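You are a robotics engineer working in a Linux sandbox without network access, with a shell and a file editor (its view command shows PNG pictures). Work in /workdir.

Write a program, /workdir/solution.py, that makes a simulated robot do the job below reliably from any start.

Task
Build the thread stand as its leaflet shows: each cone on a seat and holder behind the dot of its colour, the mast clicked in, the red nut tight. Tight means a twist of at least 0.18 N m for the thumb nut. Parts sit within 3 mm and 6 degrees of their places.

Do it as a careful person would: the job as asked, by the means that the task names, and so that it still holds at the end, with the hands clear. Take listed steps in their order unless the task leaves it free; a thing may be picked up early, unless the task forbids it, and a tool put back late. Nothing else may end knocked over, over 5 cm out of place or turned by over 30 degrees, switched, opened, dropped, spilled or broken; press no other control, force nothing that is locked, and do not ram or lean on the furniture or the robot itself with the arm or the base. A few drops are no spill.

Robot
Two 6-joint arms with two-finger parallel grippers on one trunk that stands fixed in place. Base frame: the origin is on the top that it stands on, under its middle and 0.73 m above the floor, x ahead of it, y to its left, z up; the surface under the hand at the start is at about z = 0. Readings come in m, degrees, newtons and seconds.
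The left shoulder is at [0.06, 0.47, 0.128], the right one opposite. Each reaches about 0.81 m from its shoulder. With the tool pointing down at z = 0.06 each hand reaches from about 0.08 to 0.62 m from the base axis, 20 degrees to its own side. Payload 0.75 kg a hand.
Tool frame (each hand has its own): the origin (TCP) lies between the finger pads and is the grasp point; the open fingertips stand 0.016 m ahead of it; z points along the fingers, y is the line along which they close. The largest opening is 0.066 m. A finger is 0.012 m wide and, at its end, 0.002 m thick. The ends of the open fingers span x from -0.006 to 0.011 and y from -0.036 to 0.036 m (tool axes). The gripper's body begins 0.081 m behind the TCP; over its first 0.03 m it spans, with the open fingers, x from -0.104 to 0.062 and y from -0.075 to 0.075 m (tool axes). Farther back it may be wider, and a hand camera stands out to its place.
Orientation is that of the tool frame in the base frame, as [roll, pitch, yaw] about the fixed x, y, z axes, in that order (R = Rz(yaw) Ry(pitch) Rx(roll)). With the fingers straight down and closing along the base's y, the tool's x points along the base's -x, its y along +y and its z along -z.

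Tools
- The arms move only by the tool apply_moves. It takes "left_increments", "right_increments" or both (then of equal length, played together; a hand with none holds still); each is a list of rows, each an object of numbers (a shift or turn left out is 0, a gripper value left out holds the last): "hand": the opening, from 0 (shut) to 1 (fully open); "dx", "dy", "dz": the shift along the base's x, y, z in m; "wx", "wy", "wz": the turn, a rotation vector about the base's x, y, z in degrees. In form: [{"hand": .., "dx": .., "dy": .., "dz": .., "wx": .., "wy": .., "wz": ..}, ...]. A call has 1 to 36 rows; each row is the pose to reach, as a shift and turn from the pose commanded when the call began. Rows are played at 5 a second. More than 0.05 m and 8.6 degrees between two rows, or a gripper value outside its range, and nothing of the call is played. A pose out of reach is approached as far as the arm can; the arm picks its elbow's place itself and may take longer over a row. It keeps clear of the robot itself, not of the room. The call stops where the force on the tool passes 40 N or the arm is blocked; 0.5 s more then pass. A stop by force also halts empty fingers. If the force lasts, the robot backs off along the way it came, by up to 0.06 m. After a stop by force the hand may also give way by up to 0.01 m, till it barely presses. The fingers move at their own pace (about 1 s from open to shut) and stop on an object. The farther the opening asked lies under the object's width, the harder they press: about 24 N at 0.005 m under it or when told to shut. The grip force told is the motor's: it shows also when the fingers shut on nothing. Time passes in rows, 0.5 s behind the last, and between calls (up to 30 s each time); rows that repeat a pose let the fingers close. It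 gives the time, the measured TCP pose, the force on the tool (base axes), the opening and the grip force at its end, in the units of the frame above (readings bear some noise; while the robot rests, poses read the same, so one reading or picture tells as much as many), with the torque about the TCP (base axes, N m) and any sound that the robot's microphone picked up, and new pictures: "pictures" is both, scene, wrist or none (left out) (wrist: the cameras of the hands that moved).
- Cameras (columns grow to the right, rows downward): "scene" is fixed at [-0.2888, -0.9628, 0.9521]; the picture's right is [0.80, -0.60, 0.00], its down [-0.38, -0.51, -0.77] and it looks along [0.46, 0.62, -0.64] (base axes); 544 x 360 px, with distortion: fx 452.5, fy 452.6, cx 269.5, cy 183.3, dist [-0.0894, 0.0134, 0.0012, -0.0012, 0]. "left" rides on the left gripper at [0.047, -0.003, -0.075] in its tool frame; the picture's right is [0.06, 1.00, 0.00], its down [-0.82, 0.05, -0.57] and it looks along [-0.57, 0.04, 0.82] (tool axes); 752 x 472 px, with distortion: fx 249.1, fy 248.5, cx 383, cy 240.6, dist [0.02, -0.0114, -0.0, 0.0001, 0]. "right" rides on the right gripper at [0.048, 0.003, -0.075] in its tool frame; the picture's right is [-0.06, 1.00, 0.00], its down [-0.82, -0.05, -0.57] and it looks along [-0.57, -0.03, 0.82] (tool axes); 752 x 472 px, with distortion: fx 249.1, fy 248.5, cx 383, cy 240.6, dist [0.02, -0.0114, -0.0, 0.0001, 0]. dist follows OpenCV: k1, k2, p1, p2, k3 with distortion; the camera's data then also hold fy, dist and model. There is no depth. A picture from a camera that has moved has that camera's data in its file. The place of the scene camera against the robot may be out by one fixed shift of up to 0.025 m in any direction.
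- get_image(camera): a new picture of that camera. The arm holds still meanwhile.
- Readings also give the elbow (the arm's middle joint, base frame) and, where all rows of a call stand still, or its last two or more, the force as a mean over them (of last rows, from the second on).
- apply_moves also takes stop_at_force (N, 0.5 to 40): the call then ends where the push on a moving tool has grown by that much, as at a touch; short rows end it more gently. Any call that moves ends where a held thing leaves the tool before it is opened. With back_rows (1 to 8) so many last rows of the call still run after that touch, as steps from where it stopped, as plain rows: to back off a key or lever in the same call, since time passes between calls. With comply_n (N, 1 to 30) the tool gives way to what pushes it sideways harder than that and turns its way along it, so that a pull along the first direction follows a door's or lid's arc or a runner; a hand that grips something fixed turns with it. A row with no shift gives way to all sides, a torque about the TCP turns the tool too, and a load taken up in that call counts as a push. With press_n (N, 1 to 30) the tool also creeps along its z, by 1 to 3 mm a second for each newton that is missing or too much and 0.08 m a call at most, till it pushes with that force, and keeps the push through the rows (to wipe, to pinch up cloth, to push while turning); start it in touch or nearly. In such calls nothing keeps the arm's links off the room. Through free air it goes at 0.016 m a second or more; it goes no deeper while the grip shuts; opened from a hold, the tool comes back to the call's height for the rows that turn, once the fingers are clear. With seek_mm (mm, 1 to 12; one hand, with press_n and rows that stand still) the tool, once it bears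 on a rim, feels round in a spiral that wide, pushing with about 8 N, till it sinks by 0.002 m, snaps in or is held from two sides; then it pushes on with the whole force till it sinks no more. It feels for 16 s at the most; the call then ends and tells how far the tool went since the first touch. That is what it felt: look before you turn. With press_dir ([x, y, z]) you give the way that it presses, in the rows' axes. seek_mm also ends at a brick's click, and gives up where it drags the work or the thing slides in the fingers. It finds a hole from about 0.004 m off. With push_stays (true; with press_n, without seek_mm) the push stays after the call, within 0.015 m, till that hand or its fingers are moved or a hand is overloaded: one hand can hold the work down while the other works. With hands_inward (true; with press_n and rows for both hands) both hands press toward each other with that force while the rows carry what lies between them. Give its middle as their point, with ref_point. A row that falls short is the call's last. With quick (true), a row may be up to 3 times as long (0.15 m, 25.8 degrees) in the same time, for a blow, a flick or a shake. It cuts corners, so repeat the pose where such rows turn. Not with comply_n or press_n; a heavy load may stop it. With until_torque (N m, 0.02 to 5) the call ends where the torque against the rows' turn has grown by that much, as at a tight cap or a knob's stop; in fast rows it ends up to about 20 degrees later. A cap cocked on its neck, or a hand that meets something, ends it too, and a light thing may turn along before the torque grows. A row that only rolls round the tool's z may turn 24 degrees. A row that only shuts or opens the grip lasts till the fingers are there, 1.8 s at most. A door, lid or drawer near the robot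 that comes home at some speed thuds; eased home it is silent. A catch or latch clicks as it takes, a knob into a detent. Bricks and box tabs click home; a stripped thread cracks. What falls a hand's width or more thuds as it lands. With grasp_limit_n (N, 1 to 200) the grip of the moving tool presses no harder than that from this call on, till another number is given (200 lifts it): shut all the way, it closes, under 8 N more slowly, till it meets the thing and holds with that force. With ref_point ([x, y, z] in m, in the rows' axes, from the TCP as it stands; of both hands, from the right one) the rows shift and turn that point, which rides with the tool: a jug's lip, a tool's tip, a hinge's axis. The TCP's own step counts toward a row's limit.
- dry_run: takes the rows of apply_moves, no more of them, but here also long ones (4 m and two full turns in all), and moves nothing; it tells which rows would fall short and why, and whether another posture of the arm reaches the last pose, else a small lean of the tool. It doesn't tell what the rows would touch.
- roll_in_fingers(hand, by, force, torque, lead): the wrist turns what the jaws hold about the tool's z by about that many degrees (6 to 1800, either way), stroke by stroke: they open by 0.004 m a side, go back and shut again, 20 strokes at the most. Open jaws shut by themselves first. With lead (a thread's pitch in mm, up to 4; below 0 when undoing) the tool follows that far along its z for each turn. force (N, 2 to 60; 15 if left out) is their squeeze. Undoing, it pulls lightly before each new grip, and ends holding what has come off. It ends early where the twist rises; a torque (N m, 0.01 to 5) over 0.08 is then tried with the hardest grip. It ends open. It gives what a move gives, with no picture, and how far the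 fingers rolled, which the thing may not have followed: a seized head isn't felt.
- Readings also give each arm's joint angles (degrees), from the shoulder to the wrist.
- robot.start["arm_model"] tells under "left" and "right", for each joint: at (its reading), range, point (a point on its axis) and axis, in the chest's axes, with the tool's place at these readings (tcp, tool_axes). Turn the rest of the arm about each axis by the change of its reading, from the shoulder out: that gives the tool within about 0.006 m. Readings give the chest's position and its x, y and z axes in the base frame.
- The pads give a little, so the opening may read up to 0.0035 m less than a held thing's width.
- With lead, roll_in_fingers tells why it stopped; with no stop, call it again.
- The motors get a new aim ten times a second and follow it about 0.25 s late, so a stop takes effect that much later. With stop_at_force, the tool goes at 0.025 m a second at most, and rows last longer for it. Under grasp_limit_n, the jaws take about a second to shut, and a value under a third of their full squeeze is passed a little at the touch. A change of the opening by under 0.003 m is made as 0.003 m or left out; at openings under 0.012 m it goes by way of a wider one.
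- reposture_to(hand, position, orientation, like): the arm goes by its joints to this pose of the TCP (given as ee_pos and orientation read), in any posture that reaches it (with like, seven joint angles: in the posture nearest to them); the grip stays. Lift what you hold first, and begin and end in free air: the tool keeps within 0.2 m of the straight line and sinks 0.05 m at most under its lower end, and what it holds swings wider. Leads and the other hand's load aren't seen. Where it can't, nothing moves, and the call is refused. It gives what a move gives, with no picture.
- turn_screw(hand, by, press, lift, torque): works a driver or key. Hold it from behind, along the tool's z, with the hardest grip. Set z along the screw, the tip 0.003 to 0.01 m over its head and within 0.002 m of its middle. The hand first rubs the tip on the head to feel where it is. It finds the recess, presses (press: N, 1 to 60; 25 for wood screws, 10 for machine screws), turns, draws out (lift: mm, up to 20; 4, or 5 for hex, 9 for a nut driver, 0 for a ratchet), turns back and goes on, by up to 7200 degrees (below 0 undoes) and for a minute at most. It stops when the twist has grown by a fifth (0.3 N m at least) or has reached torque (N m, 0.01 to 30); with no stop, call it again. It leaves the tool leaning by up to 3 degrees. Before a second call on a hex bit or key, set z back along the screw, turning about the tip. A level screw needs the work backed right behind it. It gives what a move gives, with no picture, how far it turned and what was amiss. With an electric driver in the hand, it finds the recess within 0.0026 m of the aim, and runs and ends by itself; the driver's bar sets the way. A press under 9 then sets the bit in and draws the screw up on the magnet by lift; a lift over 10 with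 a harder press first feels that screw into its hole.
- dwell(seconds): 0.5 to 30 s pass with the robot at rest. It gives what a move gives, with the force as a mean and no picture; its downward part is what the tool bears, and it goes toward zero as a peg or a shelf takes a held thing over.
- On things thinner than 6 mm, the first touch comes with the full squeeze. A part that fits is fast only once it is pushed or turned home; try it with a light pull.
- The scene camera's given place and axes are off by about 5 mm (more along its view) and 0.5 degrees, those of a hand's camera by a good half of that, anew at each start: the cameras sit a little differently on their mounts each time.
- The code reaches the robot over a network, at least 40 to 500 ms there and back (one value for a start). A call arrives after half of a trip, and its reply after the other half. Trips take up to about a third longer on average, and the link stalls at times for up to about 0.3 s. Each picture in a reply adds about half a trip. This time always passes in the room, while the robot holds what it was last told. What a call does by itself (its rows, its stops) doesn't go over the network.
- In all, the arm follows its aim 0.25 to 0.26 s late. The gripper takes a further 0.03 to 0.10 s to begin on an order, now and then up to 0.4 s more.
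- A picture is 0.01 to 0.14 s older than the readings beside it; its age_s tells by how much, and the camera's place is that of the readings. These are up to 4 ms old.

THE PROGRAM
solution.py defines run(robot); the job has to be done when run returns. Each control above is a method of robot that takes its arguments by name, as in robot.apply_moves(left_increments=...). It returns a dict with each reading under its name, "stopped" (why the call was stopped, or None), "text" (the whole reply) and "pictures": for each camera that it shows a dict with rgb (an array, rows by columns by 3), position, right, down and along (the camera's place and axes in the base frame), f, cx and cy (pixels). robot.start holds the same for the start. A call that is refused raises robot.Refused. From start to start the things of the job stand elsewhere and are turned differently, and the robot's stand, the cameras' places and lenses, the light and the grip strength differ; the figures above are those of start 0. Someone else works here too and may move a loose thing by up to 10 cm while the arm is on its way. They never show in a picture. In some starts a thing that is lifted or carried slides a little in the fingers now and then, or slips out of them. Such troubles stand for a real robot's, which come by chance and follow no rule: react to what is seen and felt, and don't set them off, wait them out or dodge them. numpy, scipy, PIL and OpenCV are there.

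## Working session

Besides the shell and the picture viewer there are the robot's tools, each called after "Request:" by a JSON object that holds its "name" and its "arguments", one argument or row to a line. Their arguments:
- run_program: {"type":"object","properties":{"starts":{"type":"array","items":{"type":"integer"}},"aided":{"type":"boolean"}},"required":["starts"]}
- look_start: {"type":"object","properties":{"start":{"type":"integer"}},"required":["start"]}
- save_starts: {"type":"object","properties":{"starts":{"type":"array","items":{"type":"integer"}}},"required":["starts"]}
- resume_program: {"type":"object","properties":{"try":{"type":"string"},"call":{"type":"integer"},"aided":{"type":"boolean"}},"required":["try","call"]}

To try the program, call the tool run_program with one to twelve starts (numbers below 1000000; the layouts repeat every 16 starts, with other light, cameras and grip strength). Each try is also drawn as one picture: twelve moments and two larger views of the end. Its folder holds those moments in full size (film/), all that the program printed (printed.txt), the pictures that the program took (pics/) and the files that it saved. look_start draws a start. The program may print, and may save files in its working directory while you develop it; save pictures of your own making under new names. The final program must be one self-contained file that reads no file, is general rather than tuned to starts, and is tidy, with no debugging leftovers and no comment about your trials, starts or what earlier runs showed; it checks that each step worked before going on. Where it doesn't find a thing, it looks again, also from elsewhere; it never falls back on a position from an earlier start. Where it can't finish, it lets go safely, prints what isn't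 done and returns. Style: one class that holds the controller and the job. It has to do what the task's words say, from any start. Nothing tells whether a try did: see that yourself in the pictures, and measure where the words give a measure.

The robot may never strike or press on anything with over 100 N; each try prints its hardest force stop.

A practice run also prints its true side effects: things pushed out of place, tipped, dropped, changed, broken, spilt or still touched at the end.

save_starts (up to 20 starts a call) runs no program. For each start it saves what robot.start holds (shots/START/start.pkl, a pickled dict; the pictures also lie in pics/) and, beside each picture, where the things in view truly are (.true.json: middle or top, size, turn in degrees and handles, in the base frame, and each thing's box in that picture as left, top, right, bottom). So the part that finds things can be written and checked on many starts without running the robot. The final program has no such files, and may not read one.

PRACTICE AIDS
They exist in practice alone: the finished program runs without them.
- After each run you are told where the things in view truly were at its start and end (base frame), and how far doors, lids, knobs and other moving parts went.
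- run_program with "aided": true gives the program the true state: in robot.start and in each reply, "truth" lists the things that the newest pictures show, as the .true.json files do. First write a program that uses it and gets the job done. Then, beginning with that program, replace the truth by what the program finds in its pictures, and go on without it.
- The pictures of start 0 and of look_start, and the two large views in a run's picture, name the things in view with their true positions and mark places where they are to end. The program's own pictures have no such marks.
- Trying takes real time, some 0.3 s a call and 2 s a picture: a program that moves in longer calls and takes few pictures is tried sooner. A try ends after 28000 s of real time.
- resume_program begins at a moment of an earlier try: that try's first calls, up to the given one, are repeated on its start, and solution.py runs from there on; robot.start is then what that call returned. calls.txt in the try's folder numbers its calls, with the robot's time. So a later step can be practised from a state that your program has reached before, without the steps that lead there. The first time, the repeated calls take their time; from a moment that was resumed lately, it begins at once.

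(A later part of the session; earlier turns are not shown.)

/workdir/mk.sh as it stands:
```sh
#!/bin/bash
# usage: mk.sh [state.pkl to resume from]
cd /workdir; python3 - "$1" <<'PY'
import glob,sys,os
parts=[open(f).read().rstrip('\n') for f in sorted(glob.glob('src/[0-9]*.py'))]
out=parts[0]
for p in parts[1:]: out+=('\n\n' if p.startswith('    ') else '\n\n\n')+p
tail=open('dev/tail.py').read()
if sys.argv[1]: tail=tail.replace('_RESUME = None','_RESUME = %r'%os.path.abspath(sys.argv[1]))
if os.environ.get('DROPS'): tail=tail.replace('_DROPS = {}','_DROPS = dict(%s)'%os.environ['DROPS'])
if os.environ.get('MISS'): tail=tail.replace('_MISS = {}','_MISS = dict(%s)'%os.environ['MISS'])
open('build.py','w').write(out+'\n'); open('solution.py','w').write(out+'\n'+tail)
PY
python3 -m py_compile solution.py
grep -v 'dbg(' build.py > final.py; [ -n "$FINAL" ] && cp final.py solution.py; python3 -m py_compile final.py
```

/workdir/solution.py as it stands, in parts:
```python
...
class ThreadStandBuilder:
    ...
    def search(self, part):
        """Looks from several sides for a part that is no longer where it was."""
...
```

Request:
{"name": "run_program", "arguments": {
  "starts": [248,249,250,251,252,253,254,255]
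}}

```text
start 248: the program ran to its end; ended at 782 s after 373 calls; force stops 0; side effects: none; picture: runs/054_start248/film.png
truly, at the start (base frame, m): cone seat middle [0.337, 0.0, 0.006], turned -74.0 degrees; cone holder middle [0.301, 0.117, 0.021], turned -58.0 degrees; overlock thread cone middle [0.329, -0.57, 0.054], turned -69.0 degrees; cone seat middle [0.376, 0.099, 0.006], turned -115.0 degrees; cone holder middle [0.228, -0.026, 0.021], turned -126.0 degrees; overlock thread cone middle [0.438, -0.572, 0.054], turned -57.0 degrees; cone seat middle [0.469, 0.018, 0.006], turned -112.0 degrees; cone holder middle [0.162, -0.142, 0.021], turned -53.0 degrees; overlock thread cone middle [0.343, -0.482, 0.054], turned -107.0 degrees; cone seat middle [0.482, 0.148, 0.006], turned 147.0 degrees; cone holder middle [0.304, -0.162, 0.021], turned -122.0 degrees; overlock thread cone middle [0.469, -0.486, 0.054], turned -98.0 degrees; thread guide bar middle [0.099, -0.262, 0.006], turned 93.0 degrees; brass collar middle [0.483, -0.414, 0.005], turned 57.0 degrees; square mast middle [0.22, -0.461, 0.111], turned -58.0 degrees; thumb nut middle [0.291, -0.313, 0.008], turned 168.0 degrees
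truly, at the end (base frame, m): cone seat middle [0.411, -0.364, 0.018], turned -106.0 degrees; overlock thread cone middle [0.41, -0.096, 0.077], turned 20.0 degrees; cone seat middle [0.411, -0.178, 0.018], turned 95.0 degrees; overlock thread cone middle [0.41, -0.178, 0.077], turned -11.0 degrees; cone seat middle [0.41, -0.282, 0.018], turned -97.0 degrees; overlock thread cone middle [0.41, -0.282, 0.077], turned -86.0 degrees; cone seat middle [0.41, -0.096, 0.018], turned 47.0 degrees; cone holder middle [0.41, -0.364, 0.044], turned -153.0 degrees; overlock thread cone middle [0.41, -0.365, 0.077], turned -68.0 degrees; thread guide bar middle [0.41, -0.23, 0.183], turned 90.0 degrees; brass collar middle [0.41, -0.23, 0.194], turned -126.0 degrees; square mast middle [0.41, -0.23, 0.113], turned -90.0 degrees; palm knob middle [0.26, 0.355, 0.013], turned -90.0 degrees; mast block middle [0.22, -0.462, 0.02], turned -59.0 degrees; return spring middle [0.26, 0.425, 0.013], turned -90.0 degrees; press ram middle [0.405, 0.299, 0.054], turned -90.0 degrees
The thread stand is built.
real 714 cpu 43

start 249: the program ran to its end; ended at 838 s after 387 calls; force stops 0; side effects: none; picture: runs/054_start249/film.png
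truly, at the start (base frame, m): cone seat middle [0.321, 0.101, 0.006], turned -95.0 degrees; cone holder middle [0.203, 0.124, 0.021], turned -85.0 degrees; overlock thread cone middle [0.399, -0.495, 0.054], turned -91.0 degrees; cone seat middle [0.396, 0.234, 0.006], turned -93.0 degrees; cone holder middle [0.174, -0.037, 0.021], turned -122.0 degrees; overlock thread cone middle [0.604, -0.392, 0.054], turned -104.0 degrees; cone seat middle [0.415, 0.091, 0.006], turned -87.0 degrees; cone holder middle [0.212, 0.036, 0.021], turned -106.0 degrees; overlock thread cone middle [0.366, -0.393, 0.054], turned -68.0 degrees; cone seat middle [0.516, 0.207, 0.006], turned 90.0 degrees; cone holder middle [0.21, -0.126, 0.021], turned -85.0 degrees; overlock thread cone middle [0.472, -0.412, 0.054], turned -98.0 degrees; thread guide bar middle [0.308, -0.132, 0.006], turned -90.0 degrees; brass collar middle [0.154, -0.165, 0.005], turned 144.0 degrees; square mast middle [0.241, -0.374, 0.111], turned -97.0 degrees; thumb nut middle [0.227, -0.187, 0.008], turned -83.0 degrees
truly, at the end (base frame, m): cone seat middle [0.41, -0.182, 0.018], turned -109.0 degrees; cone holder middle [0.41, 0.004, 0.044], turned -70.0 degrees; overlock thread cone middle [0.41, 0.004, 0.077], turned -45.0 degrees; cone seat middle [0.41, 0.005, 0.018], turned -152.0 degrees; overlock thread cone middle [0.41, -0.078, 0.077], turned -56.0 degrees; cone seat middle [0.41, -0.263, 0.018], turned -43.0 degrees; overlock thread cone middle [0.409, -0.182, 0.077], turned -38.0 degrees; cone seat middle [0.41, -0.078, 0.018], turned 30.0 degrees; cone holder middle [0.41, -0.264, 0.044], turned -131.0 degrees; overlock thread cone middle [0.409, -0.265, 0.077], turned -68.0 degrees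; thread guide bar middle [0.41, -0.13, 0.183], turned -90.0 degrees; square mast middle [0.41, -0.13, 0.113], turned -90.0 degrees; thumb nut middle [0.41, -0.13, 0.207], turned -102.0 degrees; mast block middle [0.241, -0.374, 0.02], turned -97.0 degrees; press ram middle [0.405, 0.399, 0.054], turned -90.0 degrees; palm knob middle [0.26, 0.455, 0.013], turned -90.0 degrees
The thread stand is built.
real 771 cpu 32

start 250: the program ran to its end; ended at 1063 s after 482 calls; force stops 0; side effects: none; picture: runs/054_start250/film.png
truly, at the start (base frame, m): cone seat middle [0.355, 0.149, 0.006], turned -91.0 degrees; cone holder middle [0.168, 0.082, 0.021], turned -122.0 degrees; overlock thread cone middle [0.362, -0.432, 0.054], turned -82.0 degrees; cone seat middle [0.314, 0.223, 0.006], turned -92.0 degrees; cone holder middle [0.265, 0.14, 0.021], turned -94.0 degrees; overlock thread cone middle [0.526, -0.439, 0.054], turned -128.0 degrees; cone seat middle [0.44, 0.159, 0.006], turned -95.0 degrees; cone holder middle [0.175, -0.01, 0.021], turned -100.0 degrees; overlock thread cone middle [0.369, -0.348, 0.054], turned -80.0 degrees; cone seat middle [0.469, 0.26, 0.006], turned -84.0 degrees; cone holder middle [0.243, -0.081, 0.021], turned -111.0 degrees; overlock thread cone middle [0.447, -0.32, 0.054], turned -88.0 degrees; thread guide bar middle [0.299, -0.045, 0.006], turned -88.0 degrees; brass collar middle [0.076, -0.139, 0.005], turned -39.0 degrees; square mast middle [0.268, -0.333, 0.111], turned -73.0 degrees; thumb nut middle [0.295, -0.251, 0.008], turned 117.0 degrees
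truly, at the end (base frame, m): cone seat middle [0.41, -0.214, 0.018], turned -147.0 degrees; overlock thread cone middle [0.41, 0.055, 0.077], turned -51.0 degrees; cone seat middle [0.41, -0.028, 0.018], turned -61.0 degrees; cone holder middle [0.41, 0.054, 0.044], turned -93.0 degrees; overlock thread cone middle [0.411, -0.026, 0.077], turned -84.0 degrees; cone seat middle [0.41, -0.132, 0.018], turned -124.0 degrees; cone holder middle [0.41, -0.131, 0.044], turned -114.0 degrees; overlock thread cone middle [0.41, -0.13, 0.077], turned -35.0 degrees; cone seat middle [0.41, 0.055, 0.018], turned -113.0 degrees; cone holder middle [0.41, -0.214, 0.044], turned -112.0 degrees; overlock thread cone middle [0.408, -0.214, 0.077], turned -68.0 degrees; thread guide bar middle [0.41, -0.08, 0.183], turned -90.0 degrees; brass collar middle [0.41, -0.08, 0.194], turned -69.0 degrees; square mast middle [0.41, -0.08, 0.113], turned 0.0 degrees; thumb nut middle [0.41, -0.08, 0.207], turned 45.0 degrees; mast block middle [0.268, -0.333, 0.02], turned -73.0 degrees
Starting the step anew: the seat is not where it was.
The thread stand is built.
real 959 cpu 43

start 251: the program ran to its end; ended at 778 s after 383 calls; force stops 0; side effects: none; picture: runs/054_start251/film.png
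truly, at the start (base frame, m): cone seat middle [0.264, 0.096, 0.006], turned -113.0 degrees; cone holder middle [0.291, 0.185, 0.021], turned -107.0 degrees; overlock thread cone middle [0.278, -0.44, 0.054], turned -61.0 degrees; cone seat middle [0.272, 0.28, 0.006], turned -70.0 degrees; cone holder middle [0.157, 0.164, 0.021], turned -75.0 degrees; overlock thread cone middle [0.494, -0.437, 0.054], turned -69.0 degrees; cone seat middle [0.375, 0.162, 0.006], turned -103.0 degrees; cone holder middle [0.243, -0.027, 0.021], turned -84.0 degrees; overlock thread cone middle [0.296, -0.352, 0.054], turned 168.0 degrees; cone seat middle [0.449, 0.259, 0.006], turned -2.0 degrees; cone holder middle [0.188, 0.034, 0.021], turned -84.0 degrees; overlock thread cone middle [0.384, -0.346, 0.054], turned -94.0 degrees; thread guide bar middle [0.123, -0.048, 0.006], turned -97.0 degrees; brass collar middle [0.196, -0.426, 0.005], turned -103.0 degrees; square mast middle [0.192, -0.313, 0.111], turned -67.0 degrees; thumb nut middle [0.191, -0.123, 0.008], turned -95.0 degrees
truly, at the end (base frame, m): cone seat middle [0.36, -0.214, 0.018], turned -68.0 degrees; cone holder middle [0.36, 0.054, 0.044], turned -122.0 degrees; overlock thread cone middle [0.361, 0.053, 0.077], turned -1.0 degrees; cone seat middle [0.361, 0.054, 0.018], turned -63.0 degrees; cone holder middle [0.36, -0.028, 0.044], turned -75.0 degrees; overlock thread cone middle [0.359, -0.028, 0.077], turned -9.0 degrees; cone seat middle [0.36, -0.132, 0.018], turned -163.0 degrees; cone holder middle [0.36, -0.214, 0.044], turned -114.0 degrees; overlock thread cone middle [0.36, -0.132, 0.077], turned -177.0 degrees; cone seat middle [0.36, -0.028, 0.018], turned 3.0 degrees; overlock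 thread cone middle [0.359, -0.215, 0.077], turned -78.0 degrees; thread guide bar middle [0.36, -0.08, 0.183], turned -90.0 degrees; brass collar middle [0.36, -0.08, 0.194], turned 153.0 degrees; square mast middle [0.36, -0.08, 0.113], turned 0.0 degrees; thumb nut middle [0.36, -0.08, 0.207], turned -101.0 degrees; press ram middle [0.355, 0.449, 0.054], turned -90.0 degrees
The thread stand is built.
real 724 cpu 32

start 252: the program ran to its end; ended at 987 s after 455 calls; force stops 0; side effects: none; picture: runs/054_start252/film.png
truly, at the start (base frame, m): cone seat middle [0.335, 0.091, 0.006], turned -82.0 degrees; cone holder middle [0.173, 0.131, 0.021], turned 112.0 degrees; overlock thread cone middle [0.343, -0.494, 0.054], turned -94.0 degrees; cone seat middle [0.363, 0.204, 0.006], turned -87.0 degrees; cone holder middle [0.302, -0.004, 0.021], turned -121.0 degrees; overlock thread cone middle [0.573, -0.433, 0.054], turned -93.0 degrees; cone seat middle [0.411, 0.097, 0.006], turned -85.0 degrees; cone holder middle [0.288, -0.084, 0.021], turned -89.0 degrees; overlock thread cone middle [0.376, -0.361, 0.054], turned -88.0 degrees; cone seat middle [0.464, 0.226, 0.006], turned 26.0 degrees; cone holder middle [0.242, -0.02, 0.021], turned -89.0 degrees; overlock thread cone middle [0.471, -0.397, 0.054], turned -96.0 degrees; thread guide bar middle [0.148, -0.088, 0.006], turned 73.0 degrees; brass collar middle [0.481, -0.193, 0.005], turned 79.0 degrees; square mast middle [0.245, -0.326, 0.111], turned -114.0 degrees; thumb nut middle [0.303, -0.187, 0.008], turned 7.0 degrees
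truly, at the end (base frame, m): cone seat middle [0.41, -0.264, 0.018], turned 158.0 degrees; cone holder middle [0.41, 0.004, 0.044], turned 143.0 degrees; overlock thread cone middle [0.41, 0.005, 0.077], turned -34.0 degrees; cone seat middle [0.41, -0.078, 0.018], turned 177.0 degrees; cone holder middle [0.41, -0.078, 0.044], turned -92.0 degrees; overlock thread cone middle [0.41, -0.079, 0.077], turned -48.0 degrees; cone seat middle [0.411, -0.182, 0.018], turned -11.0 degrees; cone holder middle [0.411, -0.264, 0.044], turned -120.0 degrees; overlock thread cone middle [0.41, -0.182, 0.077], turned -59.0 degrees; cone seat middle [0.41, 0.005, 0.018], turned 25.0 degrees; overlock thread cone middle [0.412, -0.264, 0.077], turned -67.0 degrees; thread guide bar middle [0.41, -0.13, 0.183], turned 90.0 degrees; brass collar middle [0.41, -0.131, 0.194], turned 4.0 degrees; square mast middle [0.41, -0.13, 0.113], turned -90.0 degrees; thumb nut middle [0.41, -0.13, 0.207], turned -120.0 degrees; press ram middle [0.405, 0.399, 0.054], turned -90.0 degrees
Starting the step anew: the way to the seat's place is barred.
The thread stand is built.
real 873 cpu 38

start 253: the program ran to its end; ended at 806 s after 410 calls; force stops 0; side effects: none; picture: runs/054_start253/film.png
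truly, at the start (base frame, m): cone seat middle [0.268, 0.106, 0.006], turned -71.0 degrees; cone holder middle [0.108, 0.095, 0.021], turned -75.0 degrees; overlock thread cone middle [0.201, -0.328, 0.054], turned -77.0 degrees; cone seat middle [0.245, 0.222, 0.006], turned -75.0 degrees; cone holder middle [0.114, 0.027, 0.021], turned -127.0 degrees; overlock thread cone middle [0.428, -0.5, 0.054], turned 149.0 degrees; cone seat middle [0.389, 0.106, 0.006], turned -72.0 degrees; cone holder middle [0.186, 0.022, 0.021], turned -87.0 degrees; overlock thread cone middle [0.292, -0.354, 0.054], turned -125.0 degrees; cone seat middle [0.377, 0.21, 0.006], turned -162.0 degrees; cone holder middle [0.187, -0.056, 0.021], turned -87.0 degrees; overlock thread cone middle [0.394, -0.348, 0.054], turned -69.0 degrees; thread guide bar middle [0.254, -0.123, 0.006], turned -98.0 degrees; brass collar middle [0.443, 0.026, 0.005], turned 138.0 degrees; square mast middle [0.079, -0.248, 0.111], turned -66.0 degrees; thumb nut middle [0.179, -0.13, 0.008], turned -73.0 degrees
truly, at the end (base frame, m): cone seat middle [0.36, -0.264, 0.018], turned 156.0 degrees; overlock thread cone middle [0.36, 0.005, 0.077], turned -61.0 degrees; cone seat middle [0.36, 0.004, 0.018], turned -75.0 degrees; cone holder middle [0.36, -0.077, 0.044], turned -96.0 degrees; overlock thread cone middle [0.361, -0.077, 0.077], turned -151.0 degrees; cone seat middle [0.36, -0.182, 0.018], turned 33.0 degrees; cone holder middle [0.36, -0.182, 0.044], turned -102.0 degrees; overlock thread cone middle [0.361, -0.183, 0.077], turned -110.0 degrees; cone seat middle [0.36, -0.078, 0.018], turned 139.0 degrees; overlock thread cone middle [0.361, -0.264, 0.077], turned -54.0 degrees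; thread guide bar middle [0.36, -0.13, 0.183], turned -90.0 degrees; brass collar middle [0.361, -0.13, 0.194], turned 90.0 degrees; square mast middle [0.36, -0.13, 0.113], turned -91.0 degrees; thumb nut middle [0.36, -0.13, 0.207], turned -112.0 degrees; press ram middle [0.355, 0.399, 0.054], turned -90.0 degrees; pivot pin middle [0.355, 0.349, 0.03], turned -90.0 degrees
The thread stand is built.
real 740 cpu 36

start 254: the program ran to its end; ended at 830 s after 417 calls; force stops 0; side effects: none; picture: runs/054_start254/film.png
truly, at the start (base frame, m): cone seat middle [0.254, 0.147, 0.006], turned -88.0 degrees; cone holder middle [0.161, 0.175, 0.021], turned -115.0 degrees; overlock thread cone middle [0.294, -0.485, 0.054], turned -70.0 degrees; cone seat middle [0.306, 0.231, 0.006], turned -94.0 degrees; cone holder middle [0.085, 0.013, 0.021], turned -116.0 degrees; overlock thread cone middle [0.424, -0.493, 0.054], turned -86.0 degrees; cone seat middle [0.332, 0.114, 0.006], turned -74.0 degrees; cone holder middle [0.201, 0.05, 0.021], turned -80.0 degrees; overlock thread cone middle [0.307, -0.394, 0.054], turned -89.0 degrees; cone seat middle [0.505, 0.147, 0.006], turned -73.0 degrees; cone holder middle [0.208, -0.089, 0.021], turned -87.0 degrees; overlock thread cone middle [0.385, -0.403, 0.054], turned -85.0 degrees; thread guide bar middle [0.267, -0.144, 0.006], turned -90.0 degrees; brass collar middle [0.417, -0.103, 0.005], turned -19.0 degrees; square mast middle [0.175, -0.352, 0.111], turned -62.0 degrees; thumb nut middle [0.118, -0.145, 0.008], turned -118.0 degrees
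truly, at the end (base frame, m): cone seat middle [0.36, -0.078, 0.018], turned -119.0 degrees; cone holder middle [0.36, 0.004, 0.044], turned -115.0 degrees; overlock thread cone middle [0.361, 0.004, 0.077], turned -11.0 degrees; cone seat middle [0.361, 0.004, 0.018], turned -95.0 degrees; overlock thread cone middle [0.36, -0.08, 0.077], turned -12.0 degrees; cone seat middle [0.36, -0.264, 0.018], turned -118.0 degrees; overlock thread cone middle [0.361, -0.182, 0.077], turned -59.0 degrees; cone seat middle [0.36, -0.182, 0.018], turned -132.0 degrees; cone holder middle [0.36, -0.264, 0.044], turned -117.0 degrees; overlock thread cone middle [0.359, -0.265, 0.077], turned -71.0 degrees; thread guide bar middle [0.36, -0.13, 0.183], turned 90.0 degrees; brass collar middle [0.36, -0.13, 0.194], turned -109.0 degrees; square mast middle [0.36, -0.13, 0.113], turned 0.0 degrees; thumb nut middle [0.36, -0.13, 0.207], turned -159.0 degrees; press ram middle [0.355, 0.399, 0.054], turned -90.0 degrees; pivot pin middle [0.355, 0.349, 0.03], turned -90.0 degrees
The thread stand is built.
real 773 cpu 44

start 255: the program ran to its end; ended at 756 s after 394 calls; force stops 0; side effects: none; picture: runs/054_start255/film.png
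truly, at the start (base frame, m): cone seat middle [0.328, 0.052, 0.006], turned -95.0 degrees; cone holder middle [0.172, 0.09, 0.021], turned -59.0 degrees; overlock thread cone middle [0.351, -0.541, 0.054], turned -105.0 degrees; cone seat middle [0.34, 0.135, 0.006], turned -87.0 degrees; cone holder middle [0.312, -0.108, 0.021], turned -104.0 degrees; overlock thread cone middle [0.582, -0.504, 0.054], turned -80.0 degrees; cone seat middle [0.497, 0.052, 0.006], turned -73.0 degrees; cone holder middle [0.22, -0.02, 0.021], turned -87.0 degrees; overlock thread cone middle [0.329, -0.429, 0.054], turned -100.0 degrees; cone seat middle [0.472, 0.132, 0.006], turned -89.0 degrees; cone holder middle [0.214, -0.106, 0.021], turned -89.0 degrees; overlock thread cone middle [0.436, -0.447, 0.054], turned -73.0 degrees; thread guide bar middle [0.125, -0.131, 0.006], turned 100.0 degrees; brass collar middle [0.209, -0.439, 0.005], turned -26.0 degrees; square mast middle [0.237, -0.34, 0.111], turned -112.0 degrees; thumb nut middle [0.295, -0.212, 0.008], turned -95.0 degrees
truly, at the end (base frame, m): cone seat middle [0.41, -0.314, 0.018], turned -124.0 degrees; cone holder middle [0.41, -0.045, 0.044], turned -88.0 degrees; overlock thread cone middle [0.41, -0.045, 0.077], turned -44.0 degrees; cone seat middle [0.41, -0.045, 0.018], turned -72.0 degrees; cone holder middle [0.41, -0.314, 0.044], turned -103.0 degrees; overlock thread cone middle [0.409, -0.129, 0.077], turned 115.0 degrees; cone seat middle [0.41, -0.232, 0.018], turned -57.0 degrees; cone holder middle [0.41, -0.128, 0.044], turned -87.0 degrees; overlock thread cone middle [0.409, -0.232, 0.077], turned -73.0 degrees; cone seat middle [0.41, -0.128, 0.018], turned -44.0 degrees; cone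 holder middle [0.41, -0.231, 0.044], turned -89.0 degrees; overlock thread cone middle [0.411, -0.314, 0.077], turned -57.0 degrees; thread guide bar middle [0.41, -0.18, 0.183], turned 90.0 degrees; square mast middle [0.41, -0.18, 0.113], turned 180.0 degrees; thumb nut middle [0.41, -0.18, 0.207], turned -153.0 degrees; press ram middle [0.405, 0.349, 0.054], turned -90.0 degrees
The thread stand is built.
real 708 cpu 37
```

```bash
cd /workdir && python3 dev/summ.py 054; grep -h "tight " runs/054_start*/dbg.txt | awk '{printf "%s ", $4} END {print ""}'; grep -B22 -A16 "barred" runs/054_start252/dbg.txt | cut -c1-130
```

```text
054_start248 seL30 se30 nr nr nr nr se20 se ho30 ho ho ho co co co <218 hand 0.88 [0 0 6 0 0 0]> co ma ba <275 hand 0.91 [ 2  0 -1  0 -8  1]> co-12 <292 hand 0.92 [  1  -2   2   0 -10   0]> <303 hand 0.79 [ 3  0 -3  0  0  0]> <306 placed 0.69 [ 0  0 -5  0  0  0]> nu <363 the torque grew by the amount asked; the c> TIGHT True 

054_start249 seL10 seL30 se20 se30 nr nr hoL10 ho ho ho co20 np co10 co co ma <press 4.3> <281 placed 0.87 [0 0 3 0 0 0]> ba co10 nu <378 the torque grew by the amount asked; the c> TIGHT True 

054_start250 seL <30 again 0.96 [ 73.37 -64.03 1.68]> <30 SB the seat is not where it was> seL20 seL20 seL10>t se se30 nr nr nr nr hoL ho10 ho <180 placed 0.81 [ 0 -1  3  0  0  0]> ho co30 np np co20 co co ma10 <291 blocked 24> <304 blocked 11> <315 blocked 22> <press 4.3> <press 5.3> ba20 co20 nu20 <460 the torque grew by the amount asked; the c> <473 the torque grew by the amount asked; the c> TIGHT True 

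054_start251 seL seL10 <55 hand 0.95 [0 0 4 0 0 0]> seL30 se20 nr nr <110 placed 0.96 [ 0  3 -1  0  0  0]> hoL hoL10 ho ho co20 co10 co co ma ba10 co-12 nu <373 the torque grew by the amount asked; the c> TIGHT True 

054_start252 seL10 seL30 <63 blocked 45> <66 hand 0.72 [ 0 -2  2  0 35  0]> <77 blocked 77> <78 SB the way to the seat's place is barred> <88 placed 0.68 [5 4 0 0 0 0]> se10 se30 <117 hand 0.9 [ 0 -4  0  0  0  0]> se20 hoL10 ho ho ho co>t co20 np co10 co co ma <press 4.3> ba10 co10 nu <447 the torque grew by the amount asked; the c> TIGHT True 

054_start253 seL10 seL20 se30 nr nr nr nr se20 ho10 <124 placed 0.77 [0 0 3 0 0 0]> ho ho ho coL10>t co10 co co co ma ba co nu <390 the torque grew by the amount asked; the c> <403 the torque grew by the amount asked; the c> TIGHT True 

054_start254 seL10 seL20 seL10>t nr se se30 hoL10 ho ho-12 ho co>t co10 co co co ma <290 again 0.61 [ 1.07 -0.47 -10.29]> ba10 co nu <407 the torque grew by the amount asked; the c> TIGHT True 

054_start255 seL20 seL>t se10 se30 nr nr nr nr se10 ho10 <141 placed 0.75 [0 0 3 0 0 0]> ho ho ho co10 co-12 co co ma <287 placed 0.84 [0 0 3 0 0 0]> ba co nu <387 the torque grew by the amount asked; the c> TIGHT True 

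0.17 0.19 0.24 0.3 0.34 0.33 0.21 0.23 0.3 0.34 0.39 0.17 0.1 0.2 0.21 0.27 0.31 0.31 0.29 0.18 0.3 0.31 0.43 0.42 0.18 0.18 0.26 0.32 0.38 0.39 0.24 0.3 0.33 0.36 0.22 0.28 0.35 0.26 0.26 0.14 0.07 0.07 0.32 0.36 0.22 0.33 0.31 0.3 0.42 0.47 0.25 0.35 0.37 
[57 124s] align [-0.33  0.45  0.02 -0.32  0.16  0.  ]
[60 128s] mouth [ 0.03  0.88 -1.89  0.28  0.03  0.05]
[61 130s] lowered [ 1.82 -1.48  6.36 -0.38  0.03  0.05] 57
[62 132s] lowered [ 2.18 -1.08  8.25 -0.79 -0.56  0.21] 52
[63 134s] lowered [ 6.48 -7.01 45.38 -3.83 -2.58 -0.17] 0
[63 134s] BLOCKED 45
[66 139s] wide 0.14 0.72
[66 139s] in hand 0.72 54 [-0.37 -1.55  2.   -0.08 35.2   0.21]
[66 139s] plate [ 0.07 -0.54 -1.21]
[66 139s] align [  8.07  -7.26  -5.1  -26.29 -22.44   1.08]
[68 143s] in hand 0.69 54 [ 0.05 -0.12 -0.   -0.07  0.15  0.31]
[68 143s] plate [ 0.55 -0.41 -0.38]
[68 143s] align [  3.97  -3.66   0.95 -10.31  -8.19   0.18]
[70 146s] in hand 0.65 54 [ 0.04 -0.   -0.07 -0.02 -0.01  0.09]
[70 146s] plate [ 0.48 -0.32 -0.46]
[70 146s] align [  4.28  -3.71   0.64 -10.19  -8.2    0.23]
[72 148s] in hand 0.65 54 [-0.13 -0.12  0.24 -0.    0.04 -0.01]
[72 148s] plate [ 0.26 -0.26  0.01]
[72 148s] align [  4.5   -3.47   0.56 -10.18  -8.27   0.16]
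[76 152s] mouth [-1.38 -0.56  7.4  10.18  8.27 -0.16]
[77 153s] lowered [-2.58  0.07 19.45  9.31  7.57 -0.67] 57
[77 153s] BLOCKED 77
[78 154s] SETBACK the way to the seat's place is barred
[81 166s] in hand 0.68 53 [ 0.02 -0.59  0.21  0.07  0.09 -0.32]
[81 166s] align [ 0.27 -1.41  1.46 -0.24 -0.42 -0.01]
[84 170s] mouth [-0.13  0.2  -1.44  0.36 -0.03 -0.16]
[85 171s] lowered [ 0.13 -0.18 -0.28  0.03 -0.04  0.01] 0
[88 175s] placed 0.68 [ 5.33  3.95 -0.13 -0.07 -0.01  0.  ]
[88 175s] PLAN seat [247.36  67.37] right 10 3.7 seat
[91 189s] locate seat 0.95 [ 8.24  3.77  0.11 -0.12 -0.02 -0.02]
[93 192s] locate seat 0.95 [ 0.36 -0.01 -0.27  0.02 -0.06  0.01]
[94 194s] at grasp [ 0.97  0.42  1.53 -0.08  0.13 -0.31]
[95 196s] width 54.800000000000004
[97 198s] in hand 0.94 48 [-0.22 -0.62  0.17  0.12 -0.31 -0.04]
[99 203s] in hand 0.92 48 [-0.01 -0.01  0.13  0.05 -0.05 -0.02]
[99 203s] plate [2.44 0.04 1.55]
[99 203s] align [ 2.34 -1.75  1.37 -0.49 -0.1   0.  ]
[101 206s] in hand 0.92 48 [ 0.01  0.01 -0.01  0.03 -0.03 -0.01]
[101 206s] plate [ 2.45 -0.12  1.45]
```

```bash
cd /workdir && sed -n '/PLAN mast/,/PLAN bar/p' runs/054_start250/dbg.txt | cut -c1-150; tail -4 runs/054_start248/dbg.txt | cut -c1-120
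```

```text
[272 563s] PLAN mast [ 268.55 -331.14] right 10 0.13 mast
[274 567s] locate mast 0.82 [0.16 1.49 0.4  0.69 0.08 0.11]
[276 570s] locate mast 0.83 [ 0.27  0.11 -0.08  0.04 -0.05  0.04]
[278 575s] at grasp [-0.99  0.09 -1.38 -0.21  0.17  0.01]
[279 576s] width 15.4
[281 580s] wide 0.42 0.74
[281 580s] in hand 0.74 133 [-0.42  2.33  0.42  0.26  0.42 -2.77]
[281 580s] foot [0.  1.3 6.6] [40.61 38.93 19.07] 1.6514562
[283 587s] in hand 0.76 132 [-0.   -0.01  0.08 -0.09  0.   -0.42]
[283 587s] foot [0.  0.9 3.3 4.7] [56.86 51.62 31.06 11.22] 2.409562
[283 587s] plate [ 0.23 -0.36  0.74]
[283 587s] align [ 3.15  0.23  2.1   0.03 -1.21 -0.38]
[285 590s] in hand 0.81 133 [-0.01 -0.01 -0.   -0.1  -0.   -0.17]
[285 590s] foot [0.  2.4 4.8 6.6] [52.17 50.04 39.   17.64] 1.9065456
[285 590s] plate [ 0.03 -0.01  1.06]
[285 590s] align [-1.34 -2.86 -2.51 -0.64  0.17 -0.09]
[287 592s] in hand 0.73 133 [-0.03  0.01  0.01 -0.03  0.04 -0.15]
[287 592s] foot [0.  1.2 3.7 5.4] [53.8  50.23 34.32 16.68] 1.5648015
[287 592s] plate [-0.08 -0.1   0.52]
[287 592s] align [-0.06 -0.09 -1.39  0.06  0.19 -0.31]
[288 594s] mouth [-0.54  0.27  1.18 -0.15 -0.08  0.1 ]
[289 596s] lowered [-1.51 -0.66  8.51  0.52 -0.44 -0.1 ] 16
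[290 598s] lowered [-0.5  -0.29 13.5   1.59 -0.76  0.03] 11
[291 600s] lowered [-0.11  1.39 18.24  2.14 -1.21  0.15] 6
[291 600s] BLOCKED 24
[294 604s] in hand 0.73 130 [ 1.04 -0.34  0.32 -0.79  1.58  1.02]
[294 604s] foot [0.  1.3 2.8 6.6] [17.18 22.08 12.25 36.48] 2.3142815
[294 604s] plate [0.01 0.06 0.82]
[294 604s] align [ 2.18  5.24  1.93  1.34 -1.23  1.1 ]
[296 607s] in hand 0.63 130 [ 0.21 -0.   -0.27  0.08  0.03  0.2 ]
[296 607s] foot [0.  0.8 3.1 4.5] [49.58 56.33 42.45 11.49] 1.6050283
[296 607s] plate [ 0.12 -0.54  1.14]
[296 607s] align [ 0.93  1.06 -2.68 -0.04  0.03  0.46]
[299 611s] mouth [ 0.53  0.26  2.21  0.32 -0.26 -0.13]
[300 613s] lowered [-0.33  0.86  7.22  0.53 -0.18 -0.25] 16
[301 615s] lowered [-0.45  3.73 11.78  1.29 -0.74  0.23] 11
[302 617s] lowered [-1.21  3.64  8.38  1.21 -0.54  0.84] 6
[303 620s] lowered [-1.    3.83 13.    1.49 -0.76  0.78] 0
[304 622s] lowered [-0.29  4.13 15.51  1.67 -1.07  0.81] -5
[304 622s] BLOCKED 11
[307 626s] in hand 0.71 131 [-0.1   0.1  -0.91  0.19  1.18 -0.1 ]
[307 626s] foot [0.  1.9 3.3 5.9] [20.98 36.89 14.34  5.29] 1.1390626
[307 626s] plate [-0.03 -0.08  0.98]
[307 626s] align [-0.37  3.94 -0.92  1.26 -0.11  0.35]
[309 629s] in hand 0.75 132 [-0.2   0.11  0.21  0.09 -0.01 -0.13]
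[309 629s] foot [0.  0.8 2.8 4.2] [46.62 51.84 36.97 13.7 ] 1.4607633
[309 629s] plate [ 0.04 -0.66  1.52]
[309 629s] align [0.48 0.53 0.17 0.21 0.21 0.3 ]
[312 633s] mouth [-0.86  0.16 -0.35 -0.06  0.35  0.11]
[313 635s] lowered [-0.25  0.52  9.41  0.85 -0.61 -0.13] 16
[314 637s] lowered [ 0.15  2.69 13.77  1.62 -1.07  0.16] 11
[315 639s] lowered [-0.94  3.57 16.    2.1  -1.3   0.28] 6
[315 639s] BLOCKED 22
[318 643s] in hand 0.66 134 [-0.03  0.01 -0.01 -0.02  2.66  0.11]
[318 643s] foot [0.1 0.7 2.  4.6 5.6] [16.   19.33 20.67  7.94 67.46] 1.4641706
[318 643s] plate [ 0.18 -0.11  1.26]
[318 643s] align [-0.9   6.63 -0.75  2.4  -0.29  0.31]
[320 646s] in hand 0.65 134 [-0.74  0.   -0.13  0.01  0.42  0.08]
[320 646s] foot [0.  0.8 2.1 3.4] [38.43 53.23 46.67 15.56] 1.1748621
[320 646s] plate [-0.2  -0.73  2.03]
[320 646s] align [-0.83  1.05 -2.07  0.63  0.3  -0.02]
[322 649s] mouth [ 0.5   0.18  0.91  0.28 -0.2   0.01]
[323 651s] lowered [-0.64  2.68  3.54  0.6   0.06  0.45] 16
[324 653s] lowered [-1.36  2.46  6.64  0.76 -0.45  0.66] 0
[325 655s] lowered [-1.23  2.45  7.44  0.85 -0.55  0.61] -5
[326 660s] press 3.3 [410.36 -71.99  12.  ] False
[327 666s] press 4.3 [408.89 -72.79  11.38] False
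[328 672s] HEARD snap
[328 672s] press 5.3 [407.57 -73.88   7.95] True
[331 677s] plate [-0.07 -0.11  1.38]
[331 677s] placed 0.73 [-0.04  0.3  -1.01  0.07  0.19 -0.51]
[331 677s] PLAN bar [296.83 -41.51] right 20 3.7 bar
[368 775s] tight 0.34 78
[369 776s] tight 0.33 81
[369 776s] TIGHT True
[372 780s] placed 0.78 [-0.4   0.23 -0.4   0.01 -0.01  0.01]
```

```bash
cd /workdir && rm -rf dev/src_054 && cp -r src dev/src_054 && FINAL=1 ./mk.sh && awk 'length>120' solution.py; grep -n "dbg\|pickle\|open(\|truth\|import " solution.py; wc -l solution.py; python3 - <<'EOF'
import ast,re,collections
s=open('/workdir/solution.py').read(); t=ast.parse(s)
names=collections.Counter(re.findall(r'[A-Za-z_]\w*',s))
defs=[n.name for n in ast.walk(t) if isinstance(n,(ast.FunctionDef,ast.ClassDef))]
for n in t.body:
    if isinstance(n,ast.Assign):
        defs+=[x.id for tg in n.targets for x in ast.walk(tg) if isinstance(x,ast.Name)]
print('unused:',[d for d in defs if names[d]<2])
for f in ast.walk(t):
    if isinstance(f,ast.FunctionDef):
        st={x.id for x in ast.walk(f) if isinstance(x,ast.Name) and isinstance(x.ctx,ast.Store)}|{a.arg for a in f.args.args}
        ld={x.id for x in ast.walk(f) if isinstance(x,ast.Name) and isinstance(x.ctx,ast.Load)}
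        u=[x for x in st-ld if x not in('_',)]
        if u: print(f.name,u)
print([m for m in re.findall(r'#.*',s) if re.search(r'\b(run|trial|try|start|seen in|earlier run)\b',m)])
EOF
sed -n '/def tighten/,/def release/p;/def build/,$p' solution.py
```

```text
6:import itertools
7:from types import SimpleNamespace as Record
9:import cv2
10:import numpy as np
11:from scipy.optimize import least_squares
12:from scipy.sparse.csgraph import dijkstra
13:from scipy.spatial import ConvexHull
14:from scipy.spatial.transform import Rotation
1729 solution.py
unused: ['__init__']
[]
    def tighten(self, arm, site):
        """Screws the held nut down the stud, stroke by stroke; tells whether it got tight."""
        drag, twists, lead = [], [0], 0.0
        for _ in range(45):
            nut = self.site_pose(site) @ shift(z=max(THREAD_LENGTH - lead, 0) - MM)
            path = self.turning(arm, nut, -7 * DEG)[:-2]
            if len(path):
                reply = self.play(arm, path, touching=True, until_torque=0.15)
                if reply["stopped"]:
                    twists.append(self.wring(arm, nut, max(np.median(drag or [0]), 0.06)))
                else:
                    drag.append(self.twist(arm, reply))
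                    lead += 7 * DEG * len(path) * PITCH / (2 * np.pi)
            tight = max(twists) > TIGHT or sum(twist > 0.8 * TIGHT for twist in twists) > 2
            if tight and (self.click(arm, PUSHES[:3]) or len(twists) > 4):
                break
            if lead > 2.2 * THREAD_LENGTH or not self.turn_back(arm, nut):
                break
        return tight

    def release(self, arm, pose):
    def build(self):
        try:
            self.survey()
            self.lay_out_sites()
            for site in self.sites[:8]:
                self.work_at(site)
            for site in self.sites[12:]:
                self.work_at(site, early=True)
            for site in self.sites[8:]:
                self.work_at(site)
            if not self.clicked:
                self.sites[12].part = None
                raise Unfinished("the mast has come out of its catch")
            print("The thread stand is built.")
        except (Unfinished, ValueError, self.robot.Refused) as trouble:
            left = [" ".join(filter(None, (site.colour, site.kind))) for site in self.sites if site.part is None]
            print(f"Not finished: {trouble}. Not in place: {', '.join(left) or 'all parts'}.")
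        self.withdraw()


def run(robot):
    ThreadStandBuilder(robot).build()
```

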